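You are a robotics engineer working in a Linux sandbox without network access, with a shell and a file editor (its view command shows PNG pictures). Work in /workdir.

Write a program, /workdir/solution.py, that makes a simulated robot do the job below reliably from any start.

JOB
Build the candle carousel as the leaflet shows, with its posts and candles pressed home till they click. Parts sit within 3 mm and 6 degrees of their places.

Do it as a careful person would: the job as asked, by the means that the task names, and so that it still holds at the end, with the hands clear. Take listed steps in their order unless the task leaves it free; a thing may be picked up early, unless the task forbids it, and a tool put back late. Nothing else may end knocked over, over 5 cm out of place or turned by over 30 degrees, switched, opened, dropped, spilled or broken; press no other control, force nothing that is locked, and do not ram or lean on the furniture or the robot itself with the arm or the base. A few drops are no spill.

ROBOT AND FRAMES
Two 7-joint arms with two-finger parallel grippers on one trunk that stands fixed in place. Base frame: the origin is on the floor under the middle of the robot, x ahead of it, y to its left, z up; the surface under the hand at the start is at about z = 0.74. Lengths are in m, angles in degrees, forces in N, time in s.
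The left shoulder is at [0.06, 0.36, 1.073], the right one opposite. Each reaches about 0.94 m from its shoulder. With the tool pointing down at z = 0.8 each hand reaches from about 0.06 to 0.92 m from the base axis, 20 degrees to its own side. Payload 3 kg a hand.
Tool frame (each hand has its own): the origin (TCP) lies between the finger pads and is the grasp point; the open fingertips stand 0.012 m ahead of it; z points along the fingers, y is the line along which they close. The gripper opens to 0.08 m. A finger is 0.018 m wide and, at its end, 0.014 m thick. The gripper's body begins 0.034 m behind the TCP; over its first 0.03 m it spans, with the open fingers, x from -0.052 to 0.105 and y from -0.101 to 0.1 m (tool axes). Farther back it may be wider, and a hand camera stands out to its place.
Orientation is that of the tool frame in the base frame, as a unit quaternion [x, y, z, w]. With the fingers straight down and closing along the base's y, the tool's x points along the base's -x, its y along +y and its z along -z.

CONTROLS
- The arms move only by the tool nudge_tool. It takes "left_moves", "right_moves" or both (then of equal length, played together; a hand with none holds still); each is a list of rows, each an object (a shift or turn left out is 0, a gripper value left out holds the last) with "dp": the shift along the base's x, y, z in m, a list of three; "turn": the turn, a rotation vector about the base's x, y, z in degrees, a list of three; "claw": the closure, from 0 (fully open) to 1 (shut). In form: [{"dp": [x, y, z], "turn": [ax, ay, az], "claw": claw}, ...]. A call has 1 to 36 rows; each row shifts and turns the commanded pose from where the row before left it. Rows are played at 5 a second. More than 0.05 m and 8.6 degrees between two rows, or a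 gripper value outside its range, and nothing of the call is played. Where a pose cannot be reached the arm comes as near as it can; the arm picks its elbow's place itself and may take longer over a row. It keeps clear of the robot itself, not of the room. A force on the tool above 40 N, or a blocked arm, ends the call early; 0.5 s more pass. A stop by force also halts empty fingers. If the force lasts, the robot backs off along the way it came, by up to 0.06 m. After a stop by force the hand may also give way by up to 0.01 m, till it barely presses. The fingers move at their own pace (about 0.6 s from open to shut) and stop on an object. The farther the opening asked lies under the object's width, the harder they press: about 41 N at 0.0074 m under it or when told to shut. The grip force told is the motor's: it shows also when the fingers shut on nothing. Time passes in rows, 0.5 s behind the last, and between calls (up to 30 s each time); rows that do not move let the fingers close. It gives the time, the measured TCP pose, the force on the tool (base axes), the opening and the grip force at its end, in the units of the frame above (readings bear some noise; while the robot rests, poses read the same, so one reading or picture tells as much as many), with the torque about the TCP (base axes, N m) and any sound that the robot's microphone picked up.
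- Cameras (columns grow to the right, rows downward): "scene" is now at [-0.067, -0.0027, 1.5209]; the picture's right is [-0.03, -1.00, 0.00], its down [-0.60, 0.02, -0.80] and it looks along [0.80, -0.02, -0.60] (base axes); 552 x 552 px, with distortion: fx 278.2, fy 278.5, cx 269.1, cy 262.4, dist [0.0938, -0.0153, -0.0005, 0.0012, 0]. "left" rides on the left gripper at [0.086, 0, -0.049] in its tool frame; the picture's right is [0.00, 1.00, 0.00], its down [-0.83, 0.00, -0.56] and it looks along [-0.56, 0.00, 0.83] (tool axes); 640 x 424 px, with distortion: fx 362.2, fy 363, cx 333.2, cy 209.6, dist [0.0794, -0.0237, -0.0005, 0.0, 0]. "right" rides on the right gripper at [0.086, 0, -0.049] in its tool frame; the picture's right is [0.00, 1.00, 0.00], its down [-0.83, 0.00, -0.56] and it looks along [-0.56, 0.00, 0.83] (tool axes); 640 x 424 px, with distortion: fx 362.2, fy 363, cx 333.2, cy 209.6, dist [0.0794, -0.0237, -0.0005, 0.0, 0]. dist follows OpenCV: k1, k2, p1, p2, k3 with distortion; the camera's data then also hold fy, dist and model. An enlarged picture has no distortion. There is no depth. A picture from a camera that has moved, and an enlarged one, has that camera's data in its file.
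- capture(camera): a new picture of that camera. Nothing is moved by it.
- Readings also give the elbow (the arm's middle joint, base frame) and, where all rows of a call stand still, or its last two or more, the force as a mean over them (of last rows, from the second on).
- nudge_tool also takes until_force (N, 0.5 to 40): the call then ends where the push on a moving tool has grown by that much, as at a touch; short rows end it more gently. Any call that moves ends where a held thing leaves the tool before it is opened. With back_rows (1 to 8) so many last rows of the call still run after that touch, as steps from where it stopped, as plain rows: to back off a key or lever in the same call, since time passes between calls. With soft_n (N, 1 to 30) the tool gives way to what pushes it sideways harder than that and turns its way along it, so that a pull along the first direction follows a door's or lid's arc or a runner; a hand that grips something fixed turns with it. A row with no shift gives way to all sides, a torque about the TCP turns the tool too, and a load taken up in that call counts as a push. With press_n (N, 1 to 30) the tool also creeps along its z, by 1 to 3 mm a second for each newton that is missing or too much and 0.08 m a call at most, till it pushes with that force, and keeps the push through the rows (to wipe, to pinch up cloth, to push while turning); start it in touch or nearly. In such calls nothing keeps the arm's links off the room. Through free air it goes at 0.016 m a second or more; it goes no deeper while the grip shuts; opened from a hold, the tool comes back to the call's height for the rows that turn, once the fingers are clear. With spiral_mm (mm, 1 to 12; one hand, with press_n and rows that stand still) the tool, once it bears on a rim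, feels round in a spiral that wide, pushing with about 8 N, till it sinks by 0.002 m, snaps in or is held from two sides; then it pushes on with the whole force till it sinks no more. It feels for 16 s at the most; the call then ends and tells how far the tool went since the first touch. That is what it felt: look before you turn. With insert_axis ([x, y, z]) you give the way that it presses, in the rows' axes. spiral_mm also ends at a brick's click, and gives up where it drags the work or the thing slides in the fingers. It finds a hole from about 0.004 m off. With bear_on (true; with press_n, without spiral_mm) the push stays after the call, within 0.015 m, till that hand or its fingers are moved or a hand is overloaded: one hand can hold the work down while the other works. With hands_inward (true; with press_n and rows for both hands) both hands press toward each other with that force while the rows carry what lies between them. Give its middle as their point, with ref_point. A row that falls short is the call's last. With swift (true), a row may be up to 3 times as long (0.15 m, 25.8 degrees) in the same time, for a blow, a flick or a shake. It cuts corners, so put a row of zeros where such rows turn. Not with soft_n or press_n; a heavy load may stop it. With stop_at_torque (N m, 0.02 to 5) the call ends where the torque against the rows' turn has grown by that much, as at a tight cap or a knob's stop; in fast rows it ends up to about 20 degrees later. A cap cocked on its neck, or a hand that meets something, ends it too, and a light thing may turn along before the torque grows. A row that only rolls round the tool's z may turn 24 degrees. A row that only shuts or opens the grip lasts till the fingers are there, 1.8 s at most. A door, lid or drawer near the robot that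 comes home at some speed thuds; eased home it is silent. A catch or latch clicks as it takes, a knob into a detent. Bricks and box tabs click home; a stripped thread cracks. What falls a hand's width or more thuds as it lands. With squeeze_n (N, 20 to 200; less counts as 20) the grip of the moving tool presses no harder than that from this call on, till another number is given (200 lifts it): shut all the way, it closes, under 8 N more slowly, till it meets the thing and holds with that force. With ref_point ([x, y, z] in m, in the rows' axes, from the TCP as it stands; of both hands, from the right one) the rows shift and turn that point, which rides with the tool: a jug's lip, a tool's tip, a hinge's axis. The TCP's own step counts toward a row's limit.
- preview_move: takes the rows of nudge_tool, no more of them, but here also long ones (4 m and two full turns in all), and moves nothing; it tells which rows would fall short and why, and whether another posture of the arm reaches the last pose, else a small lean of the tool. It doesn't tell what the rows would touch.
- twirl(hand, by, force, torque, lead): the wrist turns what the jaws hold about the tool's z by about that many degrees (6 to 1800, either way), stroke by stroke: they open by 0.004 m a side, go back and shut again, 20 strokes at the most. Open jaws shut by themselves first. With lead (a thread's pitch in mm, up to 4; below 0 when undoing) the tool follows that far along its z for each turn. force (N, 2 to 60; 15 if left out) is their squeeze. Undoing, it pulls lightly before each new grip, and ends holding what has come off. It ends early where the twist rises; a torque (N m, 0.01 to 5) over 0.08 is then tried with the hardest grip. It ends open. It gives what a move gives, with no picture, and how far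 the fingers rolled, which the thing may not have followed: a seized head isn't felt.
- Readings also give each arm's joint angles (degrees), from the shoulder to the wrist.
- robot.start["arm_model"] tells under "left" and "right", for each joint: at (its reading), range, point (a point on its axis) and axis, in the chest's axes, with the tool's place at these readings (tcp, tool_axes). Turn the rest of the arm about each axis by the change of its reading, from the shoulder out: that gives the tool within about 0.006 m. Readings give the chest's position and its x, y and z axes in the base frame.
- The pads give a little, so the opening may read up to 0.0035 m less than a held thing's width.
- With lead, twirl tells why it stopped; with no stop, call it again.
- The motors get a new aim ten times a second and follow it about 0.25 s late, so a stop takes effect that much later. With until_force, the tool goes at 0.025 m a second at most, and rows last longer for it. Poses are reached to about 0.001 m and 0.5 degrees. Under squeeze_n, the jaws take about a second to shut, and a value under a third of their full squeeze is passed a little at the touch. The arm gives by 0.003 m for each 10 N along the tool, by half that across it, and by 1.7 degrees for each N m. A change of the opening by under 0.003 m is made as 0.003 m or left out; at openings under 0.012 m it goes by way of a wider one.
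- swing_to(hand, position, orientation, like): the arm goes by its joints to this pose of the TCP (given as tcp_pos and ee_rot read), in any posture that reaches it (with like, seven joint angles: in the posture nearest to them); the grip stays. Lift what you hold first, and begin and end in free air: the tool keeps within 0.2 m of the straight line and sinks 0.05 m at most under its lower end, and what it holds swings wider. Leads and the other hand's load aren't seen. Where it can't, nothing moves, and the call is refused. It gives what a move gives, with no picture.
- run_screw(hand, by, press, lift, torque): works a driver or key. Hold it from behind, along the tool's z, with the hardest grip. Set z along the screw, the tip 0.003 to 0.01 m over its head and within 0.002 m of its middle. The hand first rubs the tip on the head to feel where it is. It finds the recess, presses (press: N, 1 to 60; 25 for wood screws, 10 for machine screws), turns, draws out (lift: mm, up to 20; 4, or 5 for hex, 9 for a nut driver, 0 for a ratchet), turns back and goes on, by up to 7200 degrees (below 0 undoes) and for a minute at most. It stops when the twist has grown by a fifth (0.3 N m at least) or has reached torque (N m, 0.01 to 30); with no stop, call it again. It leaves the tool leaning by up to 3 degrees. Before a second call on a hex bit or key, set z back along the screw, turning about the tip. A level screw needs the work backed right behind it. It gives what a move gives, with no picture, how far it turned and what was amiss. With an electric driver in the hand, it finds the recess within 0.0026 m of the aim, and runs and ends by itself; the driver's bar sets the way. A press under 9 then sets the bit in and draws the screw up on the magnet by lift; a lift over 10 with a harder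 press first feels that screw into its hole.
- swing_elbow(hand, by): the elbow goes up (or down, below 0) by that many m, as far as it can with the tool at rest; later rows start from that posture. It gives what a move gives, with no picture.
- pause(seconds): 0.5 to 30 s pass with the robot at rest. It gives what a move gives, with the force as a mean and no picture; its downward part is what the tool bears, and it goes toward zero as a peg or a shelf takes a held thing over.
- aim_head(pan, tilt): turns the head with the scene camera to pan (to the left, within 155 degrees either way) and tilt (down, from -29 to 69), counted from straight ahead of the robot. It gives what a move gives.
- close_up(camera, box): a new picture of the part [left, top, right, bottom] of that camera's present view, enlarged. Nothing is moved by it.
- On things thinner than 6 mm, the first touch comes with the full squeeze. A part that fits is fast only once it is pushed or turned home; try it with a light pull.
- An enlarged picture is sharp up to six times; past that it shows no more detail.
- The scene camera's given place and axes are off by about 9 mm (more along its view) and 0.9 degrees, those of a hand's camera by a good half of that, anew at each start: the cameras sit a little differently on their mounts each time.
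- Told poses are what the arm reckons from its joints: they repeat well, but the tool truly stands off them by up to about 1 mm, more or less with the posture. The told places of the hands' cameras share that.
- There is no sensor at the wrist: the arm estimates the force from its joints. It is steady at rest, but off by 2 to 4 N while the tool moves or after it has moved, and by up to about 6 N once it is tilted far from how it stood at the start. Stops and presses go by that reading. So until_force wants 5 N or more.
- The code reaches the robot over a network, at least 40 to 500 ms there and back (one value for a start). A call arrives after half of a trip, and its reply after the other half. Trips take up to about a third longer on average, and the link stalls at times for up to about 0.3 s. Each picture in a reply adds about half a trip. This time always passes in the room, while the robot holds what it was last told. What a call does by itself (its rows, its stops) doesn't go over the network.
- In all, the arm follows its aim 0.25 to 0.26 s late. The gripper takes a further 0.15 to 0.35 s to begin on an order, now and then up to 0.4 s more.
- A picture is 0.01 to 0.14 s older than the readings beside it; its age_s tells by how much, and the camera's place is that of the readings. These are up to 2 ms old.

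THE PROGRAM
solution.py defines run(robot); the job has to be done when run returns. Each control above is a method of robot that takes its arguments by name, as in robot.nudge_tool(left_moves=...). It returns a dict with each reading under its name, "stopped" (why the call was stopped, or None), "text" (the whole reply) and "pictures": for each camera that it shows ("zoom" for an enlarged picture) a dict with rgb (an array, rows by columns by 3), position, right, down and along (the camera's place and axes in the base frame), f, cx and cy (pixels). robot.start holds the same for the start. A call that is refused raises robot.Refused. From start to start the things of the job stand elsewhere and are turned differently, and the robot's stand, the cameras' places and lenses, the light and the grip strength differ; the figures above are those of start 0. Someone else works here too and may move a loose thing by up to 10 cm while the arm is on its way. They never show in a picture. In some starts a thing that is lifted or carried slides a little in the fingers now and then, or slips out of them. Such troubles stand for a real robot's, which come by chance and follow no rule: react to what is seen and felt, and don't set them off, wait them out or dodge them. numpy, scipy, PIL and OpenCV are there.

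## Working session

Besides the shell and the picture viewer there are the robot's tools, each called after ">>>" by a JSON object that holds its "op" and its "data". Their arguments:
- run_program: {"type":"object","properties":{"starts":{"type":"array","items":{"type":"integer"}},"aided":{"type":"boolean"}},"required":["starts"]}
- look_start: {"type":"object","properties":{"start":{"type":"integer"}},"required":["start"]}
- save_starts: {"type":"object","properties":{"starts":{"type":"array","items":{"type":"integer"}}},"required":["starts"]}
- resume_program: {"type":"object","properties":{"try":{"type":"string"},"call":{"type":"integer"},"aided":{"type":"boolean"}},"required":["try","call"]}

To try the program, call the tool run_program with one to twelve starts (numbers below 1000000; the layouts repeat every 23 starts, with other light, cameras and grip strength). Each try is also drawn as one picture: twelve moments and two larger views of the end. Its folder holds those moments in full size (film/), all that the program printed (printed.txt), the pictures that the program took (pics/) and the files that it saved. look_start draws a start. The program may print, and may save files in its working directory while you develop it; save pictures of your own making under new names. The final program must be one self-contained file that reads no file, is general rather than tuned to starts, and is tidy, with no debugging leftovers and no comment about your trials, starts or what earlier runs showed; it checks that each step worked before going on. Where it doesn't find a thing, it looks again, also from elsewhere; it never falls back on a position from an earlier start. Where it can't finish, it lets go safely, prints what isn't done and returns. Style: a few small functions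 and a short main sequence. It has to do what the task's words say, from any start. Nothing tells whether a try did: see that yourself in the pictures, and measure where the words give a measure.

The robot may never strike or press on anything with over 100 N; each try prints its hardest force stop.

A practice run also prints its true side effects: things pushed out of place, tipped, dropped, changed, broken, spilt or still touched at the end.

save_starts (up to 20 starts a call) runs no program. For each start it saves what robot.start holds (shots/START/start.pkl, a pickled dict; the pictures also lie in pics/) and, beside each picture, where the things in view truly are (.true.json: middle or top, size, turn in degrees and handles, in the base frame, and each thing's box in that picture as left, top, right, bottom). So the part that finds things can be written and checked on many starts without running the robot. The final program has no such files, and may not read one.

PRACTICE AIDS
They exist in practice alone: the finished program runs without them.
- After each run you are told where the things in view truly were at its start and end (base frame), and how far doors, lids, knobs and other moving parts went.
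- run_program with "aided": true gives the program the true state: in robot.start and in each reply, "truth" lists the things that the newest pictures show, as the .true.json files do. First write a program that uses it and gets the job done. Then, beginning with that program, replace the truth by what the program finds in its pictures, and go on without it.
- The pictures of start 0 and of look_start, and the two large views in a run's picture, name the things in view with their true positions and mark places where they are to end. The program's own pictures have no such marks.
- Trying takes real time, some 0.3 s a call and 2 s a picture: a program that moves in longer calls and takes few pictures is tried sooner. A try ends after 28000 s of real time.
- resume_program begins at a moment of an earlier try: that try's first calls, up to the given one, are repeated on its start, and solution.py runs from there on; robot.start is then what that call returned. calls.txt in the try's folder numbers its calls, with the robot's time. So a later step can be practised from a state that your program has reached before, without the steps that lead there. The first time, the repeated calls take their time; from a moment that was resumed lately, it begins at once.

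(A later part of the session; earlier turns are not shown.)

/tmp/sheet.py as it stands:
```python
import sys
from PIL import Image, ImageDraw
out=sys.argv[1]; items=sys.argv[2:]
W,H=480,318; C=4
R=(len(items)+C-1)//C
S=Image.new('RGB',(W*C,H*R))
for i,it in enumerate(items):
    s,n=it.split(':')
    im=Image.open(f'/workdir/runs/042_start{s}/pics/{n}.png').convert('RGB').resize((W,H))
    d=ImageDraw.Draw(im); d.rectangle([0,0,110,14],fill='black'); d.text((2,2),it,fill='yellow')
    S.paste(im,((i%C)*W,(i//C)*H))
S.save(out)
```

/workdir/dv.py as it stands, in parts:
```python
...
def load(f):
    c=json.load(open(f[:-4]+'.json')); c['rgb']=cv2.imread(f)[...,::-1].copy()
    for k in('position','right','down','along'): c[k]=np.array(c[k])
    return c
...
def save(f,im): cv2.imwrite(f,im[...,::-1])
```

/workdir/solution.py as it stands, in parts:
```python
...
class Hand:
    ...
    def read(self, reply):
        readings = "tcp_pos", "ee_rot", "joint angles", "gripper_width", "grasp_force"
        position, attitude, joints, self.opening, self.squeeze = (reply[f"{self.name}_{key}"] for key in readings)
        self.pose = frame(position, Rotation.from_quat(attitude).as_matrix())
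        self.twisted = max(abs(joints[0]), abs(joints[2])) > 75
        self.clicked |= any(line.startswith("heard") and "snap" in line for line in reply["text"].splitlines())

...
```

>>> {"op": "run_program", "data": {"starts": [231,232,233,234,235,236,237,238,239,240,241,242]}}

```text
start 231: the program ran to its end; ended at 936 s after 553 calls; force stops 0; side effects: none; picture: runs/049_start231/film.png
truly, at the start (base frame, m): carousel base middle [0.77, 0.015, 0.758], turned -90.0 degrees; carousel turntable middle [0.733, 0.202, 0.761], turned -7.0 degrees; wooden snowman middle [0.705, 0.286, 0.773], turned -149.0 degrees; wooden fir middle [0.811, 0.331, 0.773], turned -89.0 degrees; wooden fir middle [0.825, 0.388, 0.773], turned 71.0 degrees; top cross middle [0.721, 0.384, 0.758], turned 93.0 degrees; brass spindle middle [0.628, 0.192, 0.821], turned -90.0 degrees; vane wheel middle [0.783, -0.233, 0.769], turned -61.0 degrees; turned post middle [0.865, 0.38, 0.804], turned -90.0 degrees; turned post middle [0.865, 0.32, 0.804], turned -90.0 degrees; turned post middle [0.865, 0.26, 0.804], turned -90.0 degrees; turned post middle [0.865, 0.2, 0.804], turned -90.0 degrees; slim candle middle [0.615, -0.17, 0.781], turned -90.0 degrees; slim candle middle [0.615, -0.23, 0.781], turned -90.0 degrees; slim candle middle [0.615, -0.29, 0.781], turned -90.0 degrees; slim candle middle [0.615, -0.35, 0.781], turned -90.0 degrees
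truly, at the end (base frame, m): carousel base middle [0.664, 0.015, 0.758], turned -90.0 degrees; carousel turntable middle [0.664, 0.015, 0.779], turned -74.0 degrees; wooden snowman middle [0.672, 0.045, 0.797], turned -179.0 degrees; wooden fir middle [0.686, -0.007, 0.797], turned -119.0 degrees; wooden fir middle [0.634, 0.007, 0.797], turned -32.0 degrees; top cross middle [0.665, 0.015, 0.877], turned 90.0 degrees; brass spindle middle [0.664, 0.015, 0.851], turned -120.0 degrees; vane wheel middle [0.664, 0.015, 0.931], turned -14.0 degrees; turned post middle [0.617, -0.032, 0.819], turned -163.0 degrees; turned post middle [0.711, -0.031, 0.819], turned -163.0 degrees; turned post middle [0.617, 0.061, 0.819], turned -177.0 degrees; turned post middle [0.71, 0.062, 0.819], turned 179.0 degrees; slim candle middle [0.75, 0.015, 0.798], turned 34.0 degrees; slim candle middle [0.663, 0.101, 0.798], turned -122.0 degrees; slim candle middle [0.664, -0.071, 0.798], turned -102.0 degrees; slim candle middle [0.578, 0.014, 0.798], turned 169.0 degrees
The carousel is built.

start 232: the program ran to its end; ended at 1010 s after 510 calls; force stops 0; side effects: none; picture: runs/049_start232/film.png
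truly, at the start (base frame, m): carousel base middle [0.72, -0.035, 0.758], turned -90.0 degrees; carousel turntable middle [0.679, 0.157, 0.761], turned 36.0 degrees; wooden snowman middle [0.599, 0.34, 0.773], turned -114.0 degrees; wooden fir middle [0.578, 0.278, 0.773], turned 1.0 degrees; wooden fir middle [0.585, 0.179, 0.773], turned 90.0 degrees; top cross middle [0.703, 0.325, 0.758], turned 9.0 degrees; brass spindle middle [0.578, 0.142, 0.821], turned -90.0 degrees; vane wheel middle [0.736, -0.283, 0.769], turned -167.0 degrees; turned post middle [0.815, 0.33, 0.804], turned -90.0 degrees; turned post middle [0.815, 0.27, 0.804], turned -90.0 degrees; turned post middle [0.815, 0.21, 0.804], turned -90.0 degrees; turned post middle [0.815, 0.15, 0.804], turned -90.0 degrees; slim candle middle [0.557, -0.219, 0.781], turned -91.0 degrees; slim candle middle [0.555, -0.278, 0.781], turned -91.0 degrees; slim candle middle [0.554, -0.338, 0.781], turned -91.0 degrees; slim candle middle [0.553, -0.398, 0.781], turned -91.0 degrees
truly, at the end (base frame, m): carousel base middle [0.612, -0.037, 0.758], turned -90.0 degrees; carousel turntable middle [0.612, -0.037, 0.779], turned 74.0 degrees; wooden snowman middle [0.605, -0.007, 0.797], turned -160.0 degrees; wooden fir middle [0.642, -0.046, 0.797], turned 108.0 degrees; wooden fir middle [0.59, -0.059, 0.797], turned -90.0 degrees; top cross middle [0.612, -0.036, 0.877], turned 0.0 degrees; vane wheel middle [0.612, -0.036, 0.931], turned 180.0 degrees; turned post middle [0.658, -0.084, 0.819], turned -91.0 degrees; turned post middle [0.565, -0.083, 0.819], turned -180.0 degrees; turned post middle [0.565, 0.01, 0.819], turned 165.0 degrees; turned post middle [0.659, 0.01, 0.819], turned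 164.0 degrees; slim candle middle [0.612, 0.049, 0.798], turned -124.0 degrees; slim candle middle [0.611, -0.123, 0.798], turned -123.0 degrees; slim candle middle [0.698, -0.037, 0.798], turned -34.0 degrees; slim candle middle [0.526, -0.036, 0.798], turned 165.0 degrees
The carousel is built.

start 233: the program ran to its end; ended at 1017 s after 552 calls; force stops 0; side effects: none; picture: runs/049_start233/film.png
truly, at the start (base frame, m): carousel base middle [0.659, -0.042, 0.758], turned -90.0 degrees; carousel turntable middle [0.615, 0.158, 0.761], turned -90.0 degrees; wooden snowman middle [0.71, 0.344, 0.773], turned 167.0 degrees; wooden fir middle [0.515, 0.278, 0.773], turned -90.0 degrees; wooden fir middle [0.527, 0.193, 0.773], turned 109.0 degrees; top cross middle [0.615, 0.316, 0.758], turned 79.0 degrees; brass spindle middle [0.528, 0.142, 0.821], turned -90.0 degrees; vane wheel middle [0.705, -0.284, 0.769], turned -170.0 degrees; turned post middle [0.765, 0.33, 0.804], turned -90.0 degrees; turned post middle [0.765, 0.27, 0.804], turned -90.0 degrees; turned post middle [0.765, 0.21, 0.804], turned -90.0 degrees; turned post middle [0.765, 0.15, 0.804], turned -90.0 degrees; slim candle middle [0.508, -0.212, 0.781], turned -91.0 degrees; slim candle middle [0.506, -0.272, 0.781], turned -91.0 degrees; slim candle middle [0.505, -0.332, 0.781], turned -91.0 degrees; slim candle middle [0.503, -0.392, 0.781], turned -91.0 degrees
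truly, at the end (base frame, m): carousel base middle [0.601, -0.039, 0.758], turned -91.0 degrees; carousel turntable middle [0.601, -0.039, 0.779], turned 164.0 degrees; wooden snowman middle [0.609, -0.01, 0.797], turned 120.0 degrees; wooden fir middle [0.623, -0.061, 0.797], turned -106.0 degrees; wooden fir middle [0.571, -0.047, 0.797], turned 79.0 degrees; top cross middle [0.601, -0.039, 0.877], turned -1.0 degrees; brass spindle middle [0.6, -0.04, 0.851], turned -107.0 degrees; vane wheel middle [0.6, -0.04, 0.931], turned -151.0 degrees; turned post middle [0.647, -0.087, 0.819], turned -121.0 degrees; turned post middle [0.554, -0.084, 0.819], turned -106.0 degrees; turned post middle [0.649, 0.007, 0.819], turned -153.0 degrees; turned post middle [0.556, 0.009, 0.819], turned -93.0 degrees; slim candle middle [0.515, -0.037, 0.798], turned -3.0 degrees; slim candle middle [0.604, 0.047, 0.798], turned -125.0 degrees; slim candle middle [0.599, -0.125, 0.798], turned -106.0 degrees; slim candle middle [0.687, -0.041, 0.798], turned -35.0 degrees
Setback: the turntable is not where it was.
The carousel is built.

start 234: the program ran to its end; ended at 1216 s after 532 calls; force stops 0; side effects: none; picture: runs/049_start234/film.png
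truly, at the start (base frame, m): carousel base middle [0.69, 0.114, 0.758], turned -89.0 degrees; carousel turntable middle [0.696, 0.298, 0.761], turned -20.0 degrees; wooden snowman middle [0.534, 0.487, 0.773], turned -89.0 degrees; wooden fir middle [0.555, 0.444, 0.773], turned -126.0 degrees; wooden fir middle [0.551, 0.385, 0.773], turned 88.0 degrees; top cross middle [0.66, 0.449, 0.758], turned -89.0 degrees; brass spindle middle [0.549, 0.289, 0.821], turned -89.0 degrees; vane wheel middle [0.688, -0.204, 0.769], turned 86.0 degrees; turned post middle [0.784, 0.48, 0.804], turned -89.0 degrees; turned post middle [0.785, 0.42, 0.804], turned -89.0 degrees; turned post middle [0.786, 0.36, 0.804], turned -89.0 degrees; turned post middle [0.786, 0.3, 0.804], turned -89.0 degrees; slim candle middle [0.495, -0.07, 0.781], turned -87.0 degrees; slim candle middle [0.498, -0.13, 0.781], turned -87.0 degrees; slim candle middle [0.501, -0.19, 0.781], turned -87.0 degrees; slim candle middle [0.503, -0.25, 0.781], turned -87.0 degrees
truly, at the end (base frame, m): carousel base middle [0.599, 0.112, 0.758], turned -90.0 degrees; carousel turntable middle [0.599, 0.112, 0.779], turned -88.0 degrees; wooden snowman middle [0.569, 0.111, 0.797], turned -103.0 degrees; wooden fir middle [0.616, 0.085, 0.797], turned -124.0 degrees; wooden fir middle [0.614, 0.139, 0.797], turned -78.0 degrees; top cross middle [0.6, 0.112, 0.877], turned -90.0 degrees; vane wheel middle [0.6, 0.111, 0.931], turned 150.0 degrees; turned post middle [0.553, 0.159, 0.819], turned -148.0 degrees; turned post middle [0.552, 0.066, 0.819], turned -149.0 degrees; turned post middle [0.646, 0.065, 0.819], turned -105.0 degrees; turned post middle [0.646, 0.158, 0.819], turned -165.0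 degrees; slim candle middle [0.513, 0.112, 0.798], turned 140.0 degrees; slim candle middle [0.685, 0.112, 0.798], turned -146.0 degrees; slim candle middle [0.6, 0.198, 0.798], turned -76.0 degrees; slim candle middle [0.599, 0.026, 0.798], turned -132.0 degrees
The carousel is built.

start 235: the program ran to its end; ended at 961 s after 522 calls; force stops 0; side effects: none; picture: runs/049_start235/film.png
truly, at the start (base frame, m): carousel base middle [0.67, 0.065, 0.758], turned -90.0 degrees; carousel turntable middle [0.627, 0.252, 0.761], turned -86.0 degrees; wooden snowman middle [0.558, 0.394, 0.773], turned -90.0 degrees; wooden fir middle [0.725, 0.443, 0.773], turned 88.0 degrees; wooden fir middle [0.523, 0.303, 0.773], turned -86.0 degrees; top cross middle [0.642, 0.395, 0.758], turned -86.0 degrees; brass spindle middle [0.541, 0.23, 0.821], turned -86.0 degrees; vane wheel middle [0.673, -0.175, 0.769], turned 78.0 degrees; turned post middle [0.765, 0.434, 0.804], turned -86.0 degrees; turned post middle [0.769, 0.374, 0.804], turned -86.0 degrees; turned post middle [0.773, 0.315, 0.804], turned -86.0 degrees; turned post middle [0.777, 0.255, 0.804], turned -86.0 degrees; slim candle middle [0.501, -0.137, 0.781], turned -85.0 degrees; slim candle middle [0.506, -0.197, 0.781], turned -85.0 degrees; slim candle middle [0.512, -0.256, 0.781], turned -85.0 degrees; slim candle middle [0.517, -0.316, 0.781], turned -85.0 degrees
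truly, at the end (base frame, m): carousel base middle [0.598, 0.064, 0.758], turned -91.0 degrees; carousel turntable middle [0.598, 0.064, 0.779], turned -75.0 degrees; wooden snowman middle [0.606, 0.094, 0.797], turned 164.0 degrees; wooden fir middle [0.568, 0.056, 0.797], turned -15.0 degrees; wooden fir middle [0.619, 0.042, 0.797], turned 168.0 degrees; top cross middle [0.599, 0.064, 0.877], turned -91.0 degrees; vane wheel middle [0.601, 0.065, 0.931], turned 119.0 degrees; turned post middle [0.644, 0.017, 0.819], turned -132.0 degrees; turned post middle [0.551, 0.019, 0.819], turned -101.0 degrees; turned post middle [0.553, 0.112, 0.819], turned -87.0 degrees; turned post middle [0.646, 0.11, 0.819], turned -148.0 degrees; slim candle middle [0.512, 0.066, 0.798], turned 141.0 degrees; slim candle middle [0.684, 0.062, 0.798], turned -162.0 degrees; slim candle middle [0.6, 0.15, 0.798], turned -117.0 degrees; slim candle middle [0.596, -0.022, 0.798], turned -117.0 degrees
The carousel is built.

start 236: the program ran to its end; ended at 964 s after 552 calls; force stops 0; side effects: none; picture: runs/049_start236/film.png
truly, at the start (base frame, m): carousel base middle [0.737, -0.002, 0.758], turned -86.0 degrees; carousel turntable middle [0.724, 0.2, 0.761], turned -86.0 degrees; wooden snowman middle [0.638, 0.358, 0.773], turned -46.0 degrees; wooden fir middle [0.615, 0.313, 0.773], turned -86.0 degrees; wooden fir middle [0.803, 0.195, 0.773], turned 84.0 degrees; top cross middle [0.75, 0.362, 0.758], turned -133.0 degrees; brass spindle middle [0.638, 0.178, 0.821], turned -86.0 degrees; vane wheel middle [0.73, -0.267, 0.769], turned -87.0 degrees; turned post middle [0.861, 0.383, 0.804], turned -86.0 degrees; turned post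 middle [0.865, 0.323, 0.804], turned -86.0 degrees; turned post middle [0.87, 0.263, 0.804], turned -86.0 degrees; turned post middle [0.874, 0.204, 0.804], turned -86.0 degrees; slim candle middle [0.591, -0.185, 0.781], turned -89.0 degrees; slim candle middle [0.592, -0.245, 0.781], turned -89.0 degrees; slim candle middle [0.592, -0.305, 0.781], turned -89.0 degrees; slim candle middle [0.593, -0.365, 0.781], turned -89.0 degrees
truly, at the end (base frame, m): carousel base middle [0.657, 0.003, 0.758], turned -84.0 degrees; carousel turntable middle [0.657, 0.003, 0.779], turned -36.0 degrees; wooden snowman middle [0.639, -0.022, 0.797], turned -143.0 degrees; wooden fir middle [0.688, 0.0, 0.797], turned 28.0 degrees; wooden fir middle [0.645, 0.031, 0.797], turned -15.0 degrees; top cross middle [0.657, 0.003, 0.877], turned -174.0 degrees; vane wheel middle [0.656, 0.003, 0.931], turned -39.0 degrees; turned post middle [0.616, -0.049, 0.819], turned -156.0 degrees; turned post middle [0.709, -0.039, 0.819], turned -156.0 degrees; turned post middle [0.606, 0.044, 0.819], turned 175.0 degrees; turned post middle [0.699, 0.054, 0.819], turned -170.0 degrees; slim candle middle [0.743, 0.012, 0.798], turned 38.0 degrees; slim candle middle [0.649, 0.088, 0.798], turned -119.0 degrees; slim candle middle [0.666, -0.083, 0.798], turned -115.0 degrees; slim candle middle [0.572, -0.006, 0.798], turned 173.0 degrees
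The carousel is built.

start 237: the program ran to its end; ended at 1047 s after 585 calls; force stops 0; side effects: none; picture: runs/049_start237/film.png
truly, at the start (base frame, m): carousel base middle [0.709, 0.001, 0.758], turned -80.0 degrees; carousel turntable middle [0.663, 0.232, 0.761], turned -169.0 degrees; wooden snowman middle [0.567, 0.395, 0.773], turned -144.0 degrees; wooden fir middle [0.536, 0.337, 0.773], turned -90.0 degrees; wooden fir middle [0.536, 0.275, 0.773], turned -90.0 degrees; top cross middle [0.661, 0.359, 0.758], turned -90.0 degrees; brass spindle middle [0.549, 0.201, 0.821], turned -90.0 degrees; vane wheel middle [0.639, -0.306, 0.769], turned -98.0 degrees; turned post middle [0.786, 0.39, 0.804], turned -90.0 degrees; turned post middle [0.786, 0.33, 0.804], turned -90.0 degrees; turned post middle [0.786, 0.27, 0.804], turned -90.0 degrees; turned post middle [0.787, 0.21, 0.804], turned -90.0 degrees; slim candle middle [0.503, -0.195, 0.781], turned -90.0 degrees; slim candle middle [0.503, -0.255, 0.781], turned -90.0 degrees; slim candle middle [0.503, -0.315, 0.781], turned -90.0 degrees; slim candle middle [0.502, -0.375, 0.781], turned -90.0 degrees
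truly, at the end (base frame, m): carousel base middle [0.606, -0.004, 0.758], turned -82.0 degrees; carousel turntable middle [0.606, -0.003, 0.779], turned 122.0 degrees; wooden snowman middle [0.632, 0.013, 0.797], turned 78.0 degrees; wooden fir middle [0.607, -0.034, 0.797], turned 150.0 degrees; wooden fir middle [0.579, 0.011, 0.797], turned -43.0 degrees; top cross middle [0.606, -0.005, 0.877], turned -82.0 degrees; brass spindle middle [0.606, -0.005, 0.851], turned -76.0 degrees; vane wheel middle [0.606, -0.007, 0.931], turned -80.0 degrees; turned post middle [0.659, -0.044, 0.819], turned -156.0 degrees; turned post middle [0.566, -0.057, 0.819], turned -156.0 degrees; turned post middle [0.553, 0.036, 0.819], turned -126.0 degrees; turned post middle [0.646, 0.049, 0.819], turned 172.0 degrees; slim candle middle [0.691, 0.008, 0.798], turned -124.0 degrees; slim candle middle [0.521, -0.016, 0.798], turned 140.0 degrees; slim candle middle [0.594, 0.081, 0.798], turned -96.0 degrees; slim candle middle [0.618, -0.089, 0.798], turned -95.0 degrees
Setback: the vane wheel slipped out.
The carousel is built.

start 238: the program ran to its end; ended at 998 s after 584 calls; force stops 0; side effects: none; picture: runs/049_start238/film.png
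truly, at the start (base frame, m): carousel base middle [0.782, 0.058, 0.758], turned -90.0 degrees; carousel turntable middle [0.712, 0.24, 0.761], turned 96.0 degrees; wooden snowman middle [0.657, 0.364, 0.773], turned -113.0 degrees; wooden fir middle [0.806, 0.275, 0.773], turned -26.0 degrees; wooden fir middle [0.798, 0.222, 0.773], turned 12.0 degrees; top cross middle [0.751, 0.367, 0.758], turned -89.0 degrees; brass spindle middle [0.633, 0.229, 0.821], turned -86.0 degrees; vane wheel middle [0.811, -0.201, 0.769], turned 59.0 degrees; turned post middle [0.857, 0.432, 0.804], turned -86.0 degrees; turned post middle [0.861, 0.372, 0.804], turned -86.0 degrees; turned post middle [0.865, 0.312, 0.804], turned -86.0 degrees; turned post middle [0.869, 0.253, 0.804], turned -86.0 degrees; slim candle middle [0.605, -0.126, 0.781], turned -89.0 degrees; slim candle middle [0.607, -0.186, 0.781], turned -89.0 degrees; slim candle middle [0.608, -0.246, 0.781], turned -89.0 degrees; slim candle middle [0.61, -0.306, 0.781], turned -89.0 degrees
truly, at the end (base frame, m): carousel base middle [0.662, 0.057, 0.758], turned -90.0 degrees; carousel turntable middle [0.661, 0.057, 0.779], turned 150.0 degrees; wooden snowman middle [0.677, 0.084, 0.797], turned -173.0 degrees; wooden fir middle [0.677, 0.03, 0.797], turned -118.0 degrees; wooden fir middle [0.631, 0.057, 0.797], turned 117.0 degrees; top cross middle [0.662, 0.057, 0.877], turned -90.0 degrees; brass spindle middle [0.662, 0.057, 0.851], turned -103.0 degrees; vane wheel middle [0.662, 0.056, 0.931], turned 90.0 degrees; turned post middle [0.615, 0.01, 0.819], turned -161.0 degrees; turned post middle [0.615, 0.104, 0.819], turned -176.0 degrees; turned post middle [0.708, 0.104, 0.819], turned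 -177.0 degrees; slim candle middle [0.748, 0.058, 0.798], turned 169.0 degrees; slim candle middle [0.661, 0.143, 0.798], turned -133.0 degrees; slim candle middle [0.662, -0.029, 0.798], turned -120.0 degrees; slim candle middle [0.576, 0.057, 0.798], turned 169.0 degrees
The carousel is built.

start 239: the program ran to its end; ended at 1067 s after 600 calls; force stops 0; side effects: none; picture: runs/049_start239/film.png
truly, at the start (base frame, m): carousel base middle [0.703, 0.112, 0.758], turned -94.0 degrees; carousel turntable middle [0.665, 0.308, 0.761], turned -90.0 degrees; wooden snowman middle [0.565, 0.49, 0.773], turned -90.0 degrees; wooden fir middle [0.565, 0.428, 0.773], turned -90.0 degrees; wooden fir middle [0.586, 0.361, 0.773], turned 147.0 degrees; top cross middle [0.713, 0.443, 0.758], turned 17.0 degrees; brass spindle middle [0.578, 0.292, 0.821], turned -90.0 degrees; vane wheel middle [0.751, -0.196, 0.77], turned -157.0 degrees; turned post middle [0.815, 0.48, 0.804], turned -90.0 degrees; turned post middle [0.815, 0.42, 0.804], turned -90.0 degrees; turned post middle [0.815, 0.36, 0.804], turned -90.0 degrees; turned post middle [0.815, 0.3, 0.804], turned -90.0 degrees; slim candle middle [0.565, -0.07, 0.781], turned -90.0 degrees; slim candle middle [0.565, -0.13, 0.781], turned -90.0 degrees; slim candle middle [0.565, -0.19, 0.781], turned -90.0 degrees; slim candle middle [0.565, -0.25, 0.781], turned -90.0 degrees
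truly, at the end (base frame, m): carousel base middle [0.61, 0.113, 0.758], turned -93.0 degrees; carousel turntable middle [0.609, 0.113, 0.779], turned 161.0 degrees; wooden snowman middle [0.619, 0.142, 0.797], turned 164.0 degrees; wooden fir middle [0.63, 0.09, 0.797], turned -94.0 degrees; wooden fir middle [0.579, 0.106, 0.797], turned 84.0 degrees; top cross middle [0.61, 0.113, 0.877], turned -3.0 degrees; vane wheel middle [0.611, 0.114, 0.931], turned 147.0 degrees; turned post middle [0.566, 0.162, 0.819], turned 132.0 degrees; turned post middle [0.659, 0.157, 0.819], turned -76.0 degrees; turned post middle [0.56, 0.069, 0.819], turned -140.0 degrees; turned post middle [0.654, 0.064, 0.819], turned -121.0 degrees; slim candle middle [0.615, 0.199, 0.798], turned -81.0 degrees; slim candle middle [0.605, 0.027, 0.798], turned -138.0 degrees; slim candle middle [0.524, 0.118, 0.798], turned 143.0 degrees
Setback: the fingers missed the turntable.
Setback: the right hand was stopped on its way.
The carousel is built.

start 240: the program ran to its end; ended at 976 s after 519 calls; force stops 0; side effects: none; picture: runs/049_start240/film.png
truly, at the start (base frame, m): carousel base middle [0.68, 0.059, 0.758], turned -92.0 degrees; carousel turntable middle [0.653, 0.253, 0.761], turned 102.0 degrees; wooden snowman middle [0.553, 0.423, 0.773], turned -55.0 degrees; wooden fir middle [0.538, 0.378, 0.773], turned -89.0 degrees; wooden fir middle [0.562, 0.32, 0.773], turned -63.0 degrees; top cross middle [0.663, 0.402, 0.758], turned -89.0 degrees; brass spindle middle [0.554, 0.242, 0.821], turned -89.0 degrees; vane wheel middle [0.644, -0.227, 0.769], turned -95.0 degrees; turned post middle [0.787, 0.435, 0.804], turned -89.0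 degrees; turned post middle [0.788, 0.375, 0.804], turned -89.0 degrees; turned post middle [0.79, 0.315, 0.804], turned -89.0 degrees; turned post middle [0.791, 0.255, 0.804], turned -89.0 degrees; slim candle middle [0.514, -0.118, 0.781], turned -92.0 degrees; slim candle middle [0.513, -0.178, 0.781], turned -92.0 degrees; slim candle middle [0.511, -0.238, 0.781], turned -92.0 degrees; slim candle middle [0.509, -0.298, 0.781], turned -92.0 degrees
truly, at the end (base frame, m): carousel base middle [0.6, 0.059, 0.758], turned -92.0 degrees; carousel turntable middle [0.6, 0.058, 0.779], turned 58.0 degrees; wooden snowman middle [0.601, 0.089, 0.797], turned -145.0 degrees; wooden fir middle [0.627, 0.042, 0.797], turned 180.0 degrees; wooden fir middle [0.573, 0.044, 0.797], turned -111.0 degrees; top cross middle [0.601, 0.059, 0.877], turned -92.0 degrees; vane wheel middle [0.599, 0.059, 0.931], turned -92.0 degrees; turned post middle [0.645, 0.01, 0.819], turned -106.0 degrees; turned post middle [0.552, 0.014, 0.819], turned -166.0 degrees; turned post middle [0.555, 0.107, 0.819], turned -136.0 degrees; turned post middle [0.649, 0.104, 0.819], turned -92.0 degrees; slim candle middle [0.686, 0.055, 0.798], turned -140.0 degrees; slim candle middle [0.514, 0.062, 0.798], turned 130.0 degrees; slim candle middle [0.604, 0.145, 0.798], turned -127.0 degrees; slim candle middle [0.597, -0.027, 0.798], turned -140.0 degrees
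The carousel is built.

start 241: the program ran to its end; ended at 945 s after 568 calls; force stops 0; side effects: none; picture: runs/049_start241/film.png
truly, at the start (base frame, m): carousel base middle [0.723, 0.034, 0.758], turned -89.0 degrees; carousel turntable middle [0.733, 0.211, 0.761], turned 172.0 degrees; wooden snowman middle [0.651, 0.377, 0.773], turned 172.0 degrees; wooden fir middle [0.82, 0.185, 0.773], turned 94.0 degrees; wooden fir middle [0.67, 0.304, 0.773], turned 126.0 degrees; top cross middle [0.767, 0.37, 0.758], turned -93.0 degrees; brass spindle middle [0.628, 0.192, 0.821], turned -90.0 degrees; vane wheel middle [0.752, -0.2, 0.769], turned -1.0 degrees; turned post middle [0.865, 0.38, 0.804], turned -90.0 degrees; turned post middle [0.865, 0.32, 0.804], turned -90.0 degrees; turned post middle [0.865, 0.26, 0.804], turned -90.0 degrees; turned post middle [0.865, 0.2, 0.804], turned -90.0 degrees; slim candle middle [0.603, -0.148, 0.781], turned -89.0 degrees; slim candle middle [0.604, -0.208, 0.781], turned -89.0 degrees; slim candle middle [0.605, -0.268, 0.781], turned -89.0 degrees; slim candle middle [0.606, -0.328, 0.781], turned -89.0 degrees
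truly, at the end (base frame, m): carousel base middle [0.671, 0.029, 0.758], turned -89.0 degrees; carousel turntable middle [0.671, 0.029, 0.779], turned -149.0 degrees; wooden snowman middle [0.655, 0.055, 0.797], turned 158.0 degrees; wooden fir middle [0.656, 0.002, 0.797], turned 156.0 degrees; wooden fir middle [0.702, 0.029, 0.797], turned -128.0 degrees; top cross middle [0.671, 0.029, 0.877], turned -89.0 degrees; brass spindle middle [0.671, 0.029, 0.851], turned -104.0 degrees; vane wheel middle [0.671, 0.029, 0.931], turned -29.0 degrees; turned post middle [0.624, 0.075, 0.819], turned -132.0 degrees; turned post middle [0.625, -0.018, 0.819], turned -176.0 degrees; turned post middle [0.718, -0.017, 0.819], turned -161.0 degrees; turned post middle [0.717, 0.076, 0.819], turned -180.0 degrees; slim candle middle [0.757, 0.03, 0.798], turned 169.0 degrees; slim candle middle [0.67, 0.115, 0.798], turned -101.0 degrees; slim candle middle [0.672, -0.057, 0.798], turned -121.0 degrees; slim candle middle [0.585, 0.028, 0.798], turned 169.0 degrees
The carousel is built.

start 242: the program ran to its end; ended at 1084 s after 622 calls; force stops 0; side effects: none; picture: runs/049_start242/film.png
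truly, at the start (base frame, m): carousel base middle [0.748, 0.017, 0.758], turned 89.0 degrees; carousel turntable middle [0.778, 0.209, 0.761], turned -3.0 degrees; wooden snowman middle [0.615, 0.39, 0.773], turned -90.0 degrees; wooden fir middle [0.635, 0.306, 0.773], turned 103.0 degrees; wooden fir middle [0.68, 0.242, 0.773], turned 114.0 degrees; top cross middle [0.753, 0.35, 0.758], turned 111.0 degrees; brass spindle middle [0.628, 0.192, 0.821], turned -90.0 degrees; vane wheel middle [0.811, -0.217, 0.769], turned -85.0 degrees; turned post middle [0.865, 0.38, 0.804], turned -90.0 degrees; turned post middle [0.865, 0.32, 0.804], turned -90.0 degrees; turned post middle [0.865, 0.26, 0.804], turned -90.0 degrees; turned post middle [0.865, 0.2, 0.804], turned -90.0 degrees; slim candle middle [0.615, -0.17, 0.781], turned -90.0 degrees; slim candle middle [0.615, -0.23, 0.781], turned -90.0 degrees; slim candle middle [0.615, -0.29, 0.781], turned -90.0 degrees; slim candle middle [0.615, -0.35, 0.781], turned -90.0 degrees
truly, at the end (base frame, m): carousel base middle [0.659, 0.016, 0.758], turned 89.0 degrees; carousel turntable middle [0.659, 0.016, 0.779], turned -123.0 degrees; wooden snowman middle [0.687, 0.029, 0.797], turned 134.0 degrees; wooden fir middle [0.657, -0.015, 0.797], turned 55.0 degrees; wooden fir middle [0.634, 0.033, 0.797], turned -172.0 degrees; top cross middle [0.66, 0.015, 0.877], turned 89.0 degrees; vane wheel middle [0.658, 0.016, 0.931], turned -46.0 degrees; turned post middle [0.612, -0.03, 0.819], turned -164.0 degrees; turned post middle [0.705, -0.031, 0.819], turned -163.0 degrees; turned post middle [0.613, 0.064, 0.819], turned -179.0 degrees; turned post middle [0.707, 0.062, 0.819], turned 177.0 degrees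; slim candle middle [0.745, 0.015, 0.798], turned 32.0 degrees; slim candle middle [0.661, 0.102, 0.798], turned -123.0 degrees; slim candle middle [0.658, -0.07, 0.798], turned -104.0 degrees; slim candle middle [0.573, 0.018, 0.798], turned 167.0 degrees
Setback: the turntable is not where it was.
The carousel is built.
```

```bash
cd /workdir; cmp solution.py solution_clean_v8.py && echo clean; cat > t_wheel.py <<'E'
import glob,re,pickle,numpy as np
rows=[]
for f in sorted(glob.glob('runs/0[234]*/log.txt')):
    s=open(f).read()
    m=re.findall(r'rest vane wheel moved \[(.*?)\] lean ([\d.]+) ([\d.]+).*\n.*DONE vane wheel',s)
    if not m: continue
    c=re.findall(r'rest cross moved \[(.*?)\] lean ([\d.]+) ([\d.]+).*\n.*DONE cross',s)
    sp=re.findall(r'rest spindle moved \[(.*?)\] lean ([\d.]+) ([\d.]+).*\n.*DONE spindle',s)
    d=pickle.load(open(f[:-3]+'pkl','rb')); T={}
    for n,k,o in d['log'][-60:]:
        for t in o.get('truth',[]): T[t['name']]=t
    v=lambda x:np.array([float(a) for a in x[-1][0].split()])[:2] if x else np.zeros(2)
    if 'vane wheel' not in T: continue
    b=np.array(T['carousel base']['centre'][:2]); g=lambda n:(np.array(T[n]['centre'][:2])-b)*1e3 if n in T else np.full(2,np.nan)
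    rows.append((np.linalg.norm(g('vane wheel')),f.split('/')[1],g('vane wheel'),T['vane wheel'].get('tilt'),g('top cross'),g('brass spindle'),v(m),m[-1][1],v(c)))
np.set_printoptions(precision=1,suppress=True)
rows.sort(key=lambda r:-r[0])
print(len(rows),'true middle offset percentiles',np.percentile([r[0] for r in rows],[50,80,90,100]),'measured foot',np.percentile([np.linalg.norm(r[6]) for r in rows],[50,80,90,100]))
for r in rows[:10]: print('%.1f'%r[0],r[1],'wheel',r[2],'tilt',r[3],'cross',r[4],'spindle',r[5],'| measured foot',r[6],'lean',r[7],'cross',r[8])
E
timeout 560 python t_wheel.py
```

```text
cleanTraceback (most recent call last):
  File "/workdir/t_wheel.py", line 9, in <module>
    d=pickle.load(open(f[:-3]+'pkl','rb')); T={}
                  ~~~~^^^^^^^^^^^^^^^^^^^
FileNotFoundError: [Errno 2] No such file or directory: 'runs/023_start10/log.pkl'
```

```bash
cd /workdir; cat > /tmp/last.py <<'E'
import glob
from PIL import Image, ImageDraw
W,H=480,318
def sheet(items,out,C=4):
    S=Image.new('RGB',(W*C,H*((len(items)+C-1)//C)))
    for i,f in enumerate(items):
        im=Image.open(f).convert('RGB').resize((W,H)); d=ImageDraw.Draw(im); d.rectangle([0,0,150,14],fill='black'); d.text((2,2),f.split('start')[1].replace('/pics/',':')[:-4],fill='yellow'); S.paste(im,((i%C)*W,(i//C)*H))
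    S.save(out)
P=lambda s:sorted(glob.glob(f'runs/049_start{s}/pics/*.png'))
sheet([P(s)[-1] for s in range(231,243)]+[P(238)[-3],P(238)[-6],P(239)[-3],P(239)[-6]],'/tmp/end.png')
for s in (233,237,239,242): print(s,' '.join(f.split('/')[-1][:-4] for f in P(s)[18:]))
E
python /tmp/last.py
```

```text
233 091_left 100_right 106_right 117_left 129_left 137_left 142_left 147_left 156_right 160_right 172_left 179_left 183_left 189_left 197_left 204_left 208_left 211_left 217_left 225_left 232_left 235_left 238_left 245_left 252_left 260_left 263_left 269_left 277_left 284_left 288_left 291_left 294_left 297_left 314_left 321_left 324_left 327_left 344_left 351_left 355_left 371_left 378_left 382_left 398_left 406_left 409_left 415_left 421_left 428_left 431_left 437_left 443_left 450_left 457_left 460_left 463_left 466_left 469_left 488_right 496_right 499_right 518_left 525_left 528_left 547_right 554_right 557_right 575_right 582_right 585_right 591_right
237 092_left 101_right 106_right 117_left 128_left 136_left 144_left 148_left 154_left 162_left 170_left 174_left 177_left 183_left 191_left 198_left 202_left 208_left 216_left 223_left 227_left 230_left 236_left 244_left 251_left 254_left 258_left 261_left 267_left 270_left 273_left 288_left 296_left 299_left 302_left 319_left 326_left 329_left 344_left 351_left 355_left 358_left 374_left 382_left 385_left 391_left 397_left 405_left 408_left 413_left 416_left 419_left 422_left 429_left 435_left 443_left 446_left 452_left 456_left 475_right 482_right 485_right 488_right 507_left 515_left 518_left 536_right 544_right 547_right 566_right 573_right 583_left 588_left 597_right 602_right 608_right 615_right 618_right 621_right 627_right
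239 090_left 095_left 104_right 109_right 115_right 127_right 139_left 150_left 154_left 163_right 167_right 178_left 186_left 189_left 193_left 199_left 207_left 214_left 217_left 224_left 231_left 239_left 242_left 245_left 252_left 259_left 267_left 270_left 273_left 279_left 287_left 294_left 298_left 313_left 321_left 324_left 337_left 345_left 348_left 351_left 354_left 369_left 376_left 379_left 382_left 385_left 389_left 405_left 413_left 416_left 422_left 428_left 435_left 438_left 444_left 447_left 453_left 460_left 467_left 470_left 489_right 504_right 507_right 527_left 534_left 537_left 540_left 559_right 566_right 569_right 588_right 602_left 607_left 615_right 619_right 626_right 633_right 636_right 642_right
242 085_right 095_left 100_left 109_right 113_right 124_left 135_left 143_left 148_left 153_left 162_right 166_right 177_left 185_left 188_left 195_left 203_left 210_left 213_left 220_left 227_left 235_left 238_left 244_left 252_left 260_left 266_left 268_right 276_left 279_left 282_left 289_left 295_left 299_left 307_right 311_right 322_left 329_left 333_left 348_left 356_left 359_left 362_left 365_left 368_left 382_left 390_left 393_left 410_left 417_left 420_left 423_left 426_left 429_left 447_left 454_left 457_left 464_left 471_left 478_left 481_left 484_left 489_left 492_left 499_left 509_right 517_right 520_right 523_right 526_right 529_right 548_left 555_left 558_left 562_left 580_right 587_right 591_right 594_right 600_right 603_right 621_right 629_right 632_right 647_right 654_right 658_right 664_right
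```

View /tmp/end.png

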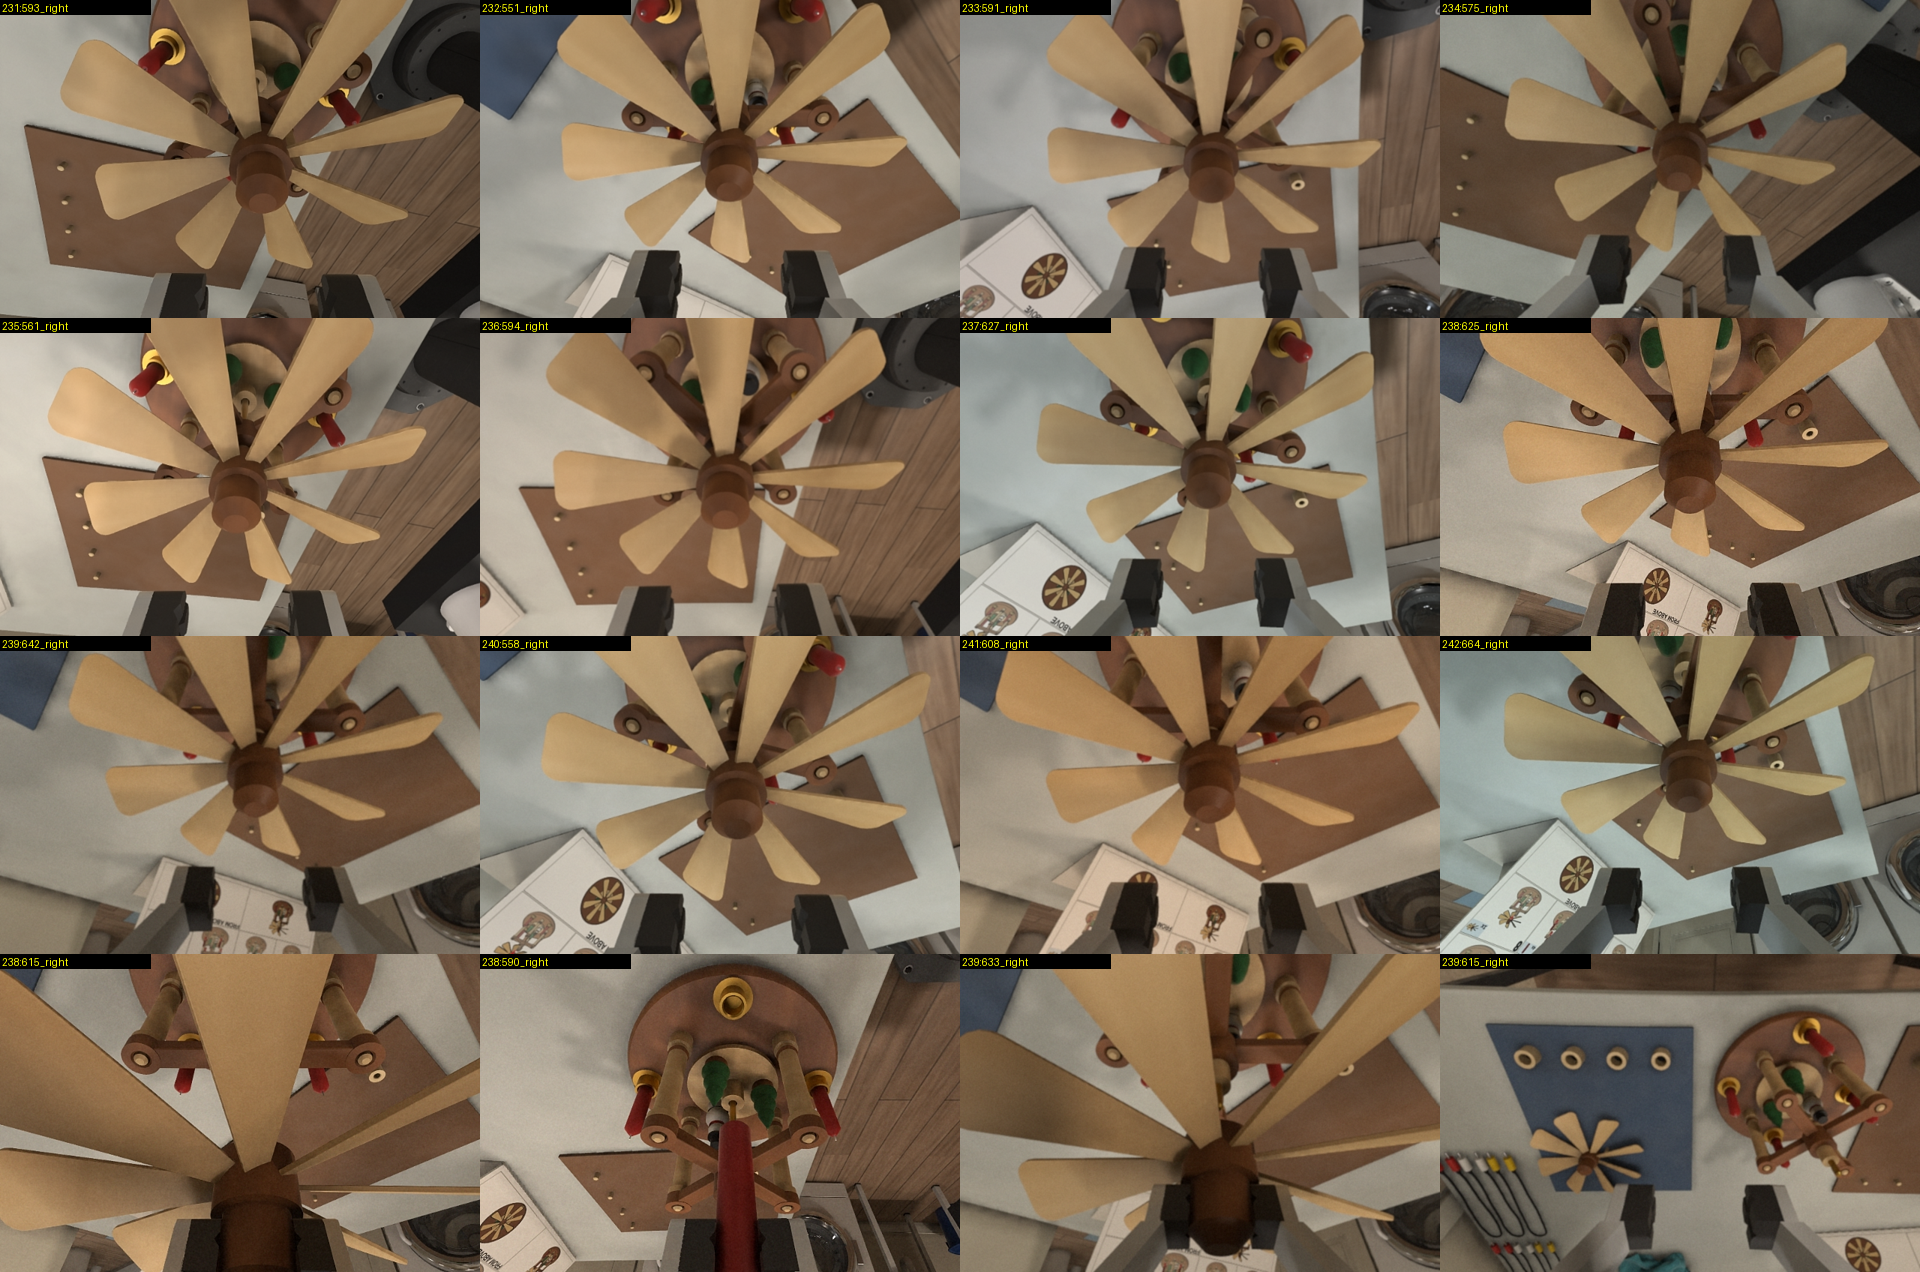

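```bash
cd /workdir; sed -i "s/^    if not m: continue/    if not m or not glob.glob(f[:-3]+'pkl'): continue/" t_wheel.py; timeout 560 python t_wheel.py
```

```text
61 true middle offset percentiles [1.  1.4 2.  3. ] measured foot [0.7 1.2 1.3 1.7]
3.0 031_start69 wheel [0. 3.] tilt 1 cross [-1.  1.] spindle [-1.  1.] | measured foot [0.4 1.3] lean 0.6 cross [-0.5 -0.5]
2.2 024_start32 wheel [1. 2.] tilt 0 cross [0. 1.] spindle [0. 1.] | measured foot [0.8 0.7] lean 0.2 cross [0.4 0.3]
2.2 029_start56 wheel [2. 1.] tilt 1 cross [0. 0.] spindle [1. 0.] | measured foot [1.  0.5] lean 0.4 cross [0.6 0.2]
2.2 041_start15 wheel [ 2. -1.] tilt 0 cross [1. 0.] spindle [ 1. -1.] | measured foot [ 0.8 -1.2] lean 0.3 cross [ 0.5 -0.2]
2.0 023_start11 wheel [2. 0.] tilt 1 cross [0. 1.] spindle [1. 1.] | measured foot [ 1.3 -0.1] lean 0.5 cross [0.5 0.1]
2.0 028_start50 wheel [0. 2.] tilt 0 cross [0. 1.] spindle [0. 1.] | measured foot [0.6 0.9] lean 0.4 cross [ 0.4 -0.4]
2.0 031_start79 wheel [0. 2.] tilt 1 cross [1. 0.] spindle [0. 0.] | measured foot [-0.8  1.2] lean 0.7 cross [ 0.1 -0.2]
2.0 023_start6 wheel [0. 2.] tilt 1 cross [0. 1.] spindle [0. 1.] | measured foot [0.2 1.2] lean 0.5 cross [0.1 0.2]
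2.0 028_start30 wheel [0. 2.] tilt 0 cross [0. 1.] spindle [0. 1.] | measured foot [-0.7  1.1] lean 0.1 cross [0.6 0.1]
2.0 028_start47 wheel [ 0. -2.] tilt 0 cross [ 0. -1.] spindle [ 0. -1.] | measured foot [ 0.6 -1.2] lean 0.1 cross [-0.5 -0.5]
```

```bash
cd /workdir; sed -i 's/042_start/049_start/' /tmp/sheet.py; python /tmp/sheet.py /tmp/s.png 233:091_left 233:137_left 233:142_left 233:172_left 242:095_left 242:143_left 242:148_left 242:177_left 239:090_left 239:139_left 239:150_left 239:588_right 237:566_right 237:573_right 237:597_right 237:608_right
```

```text
(no output)
```

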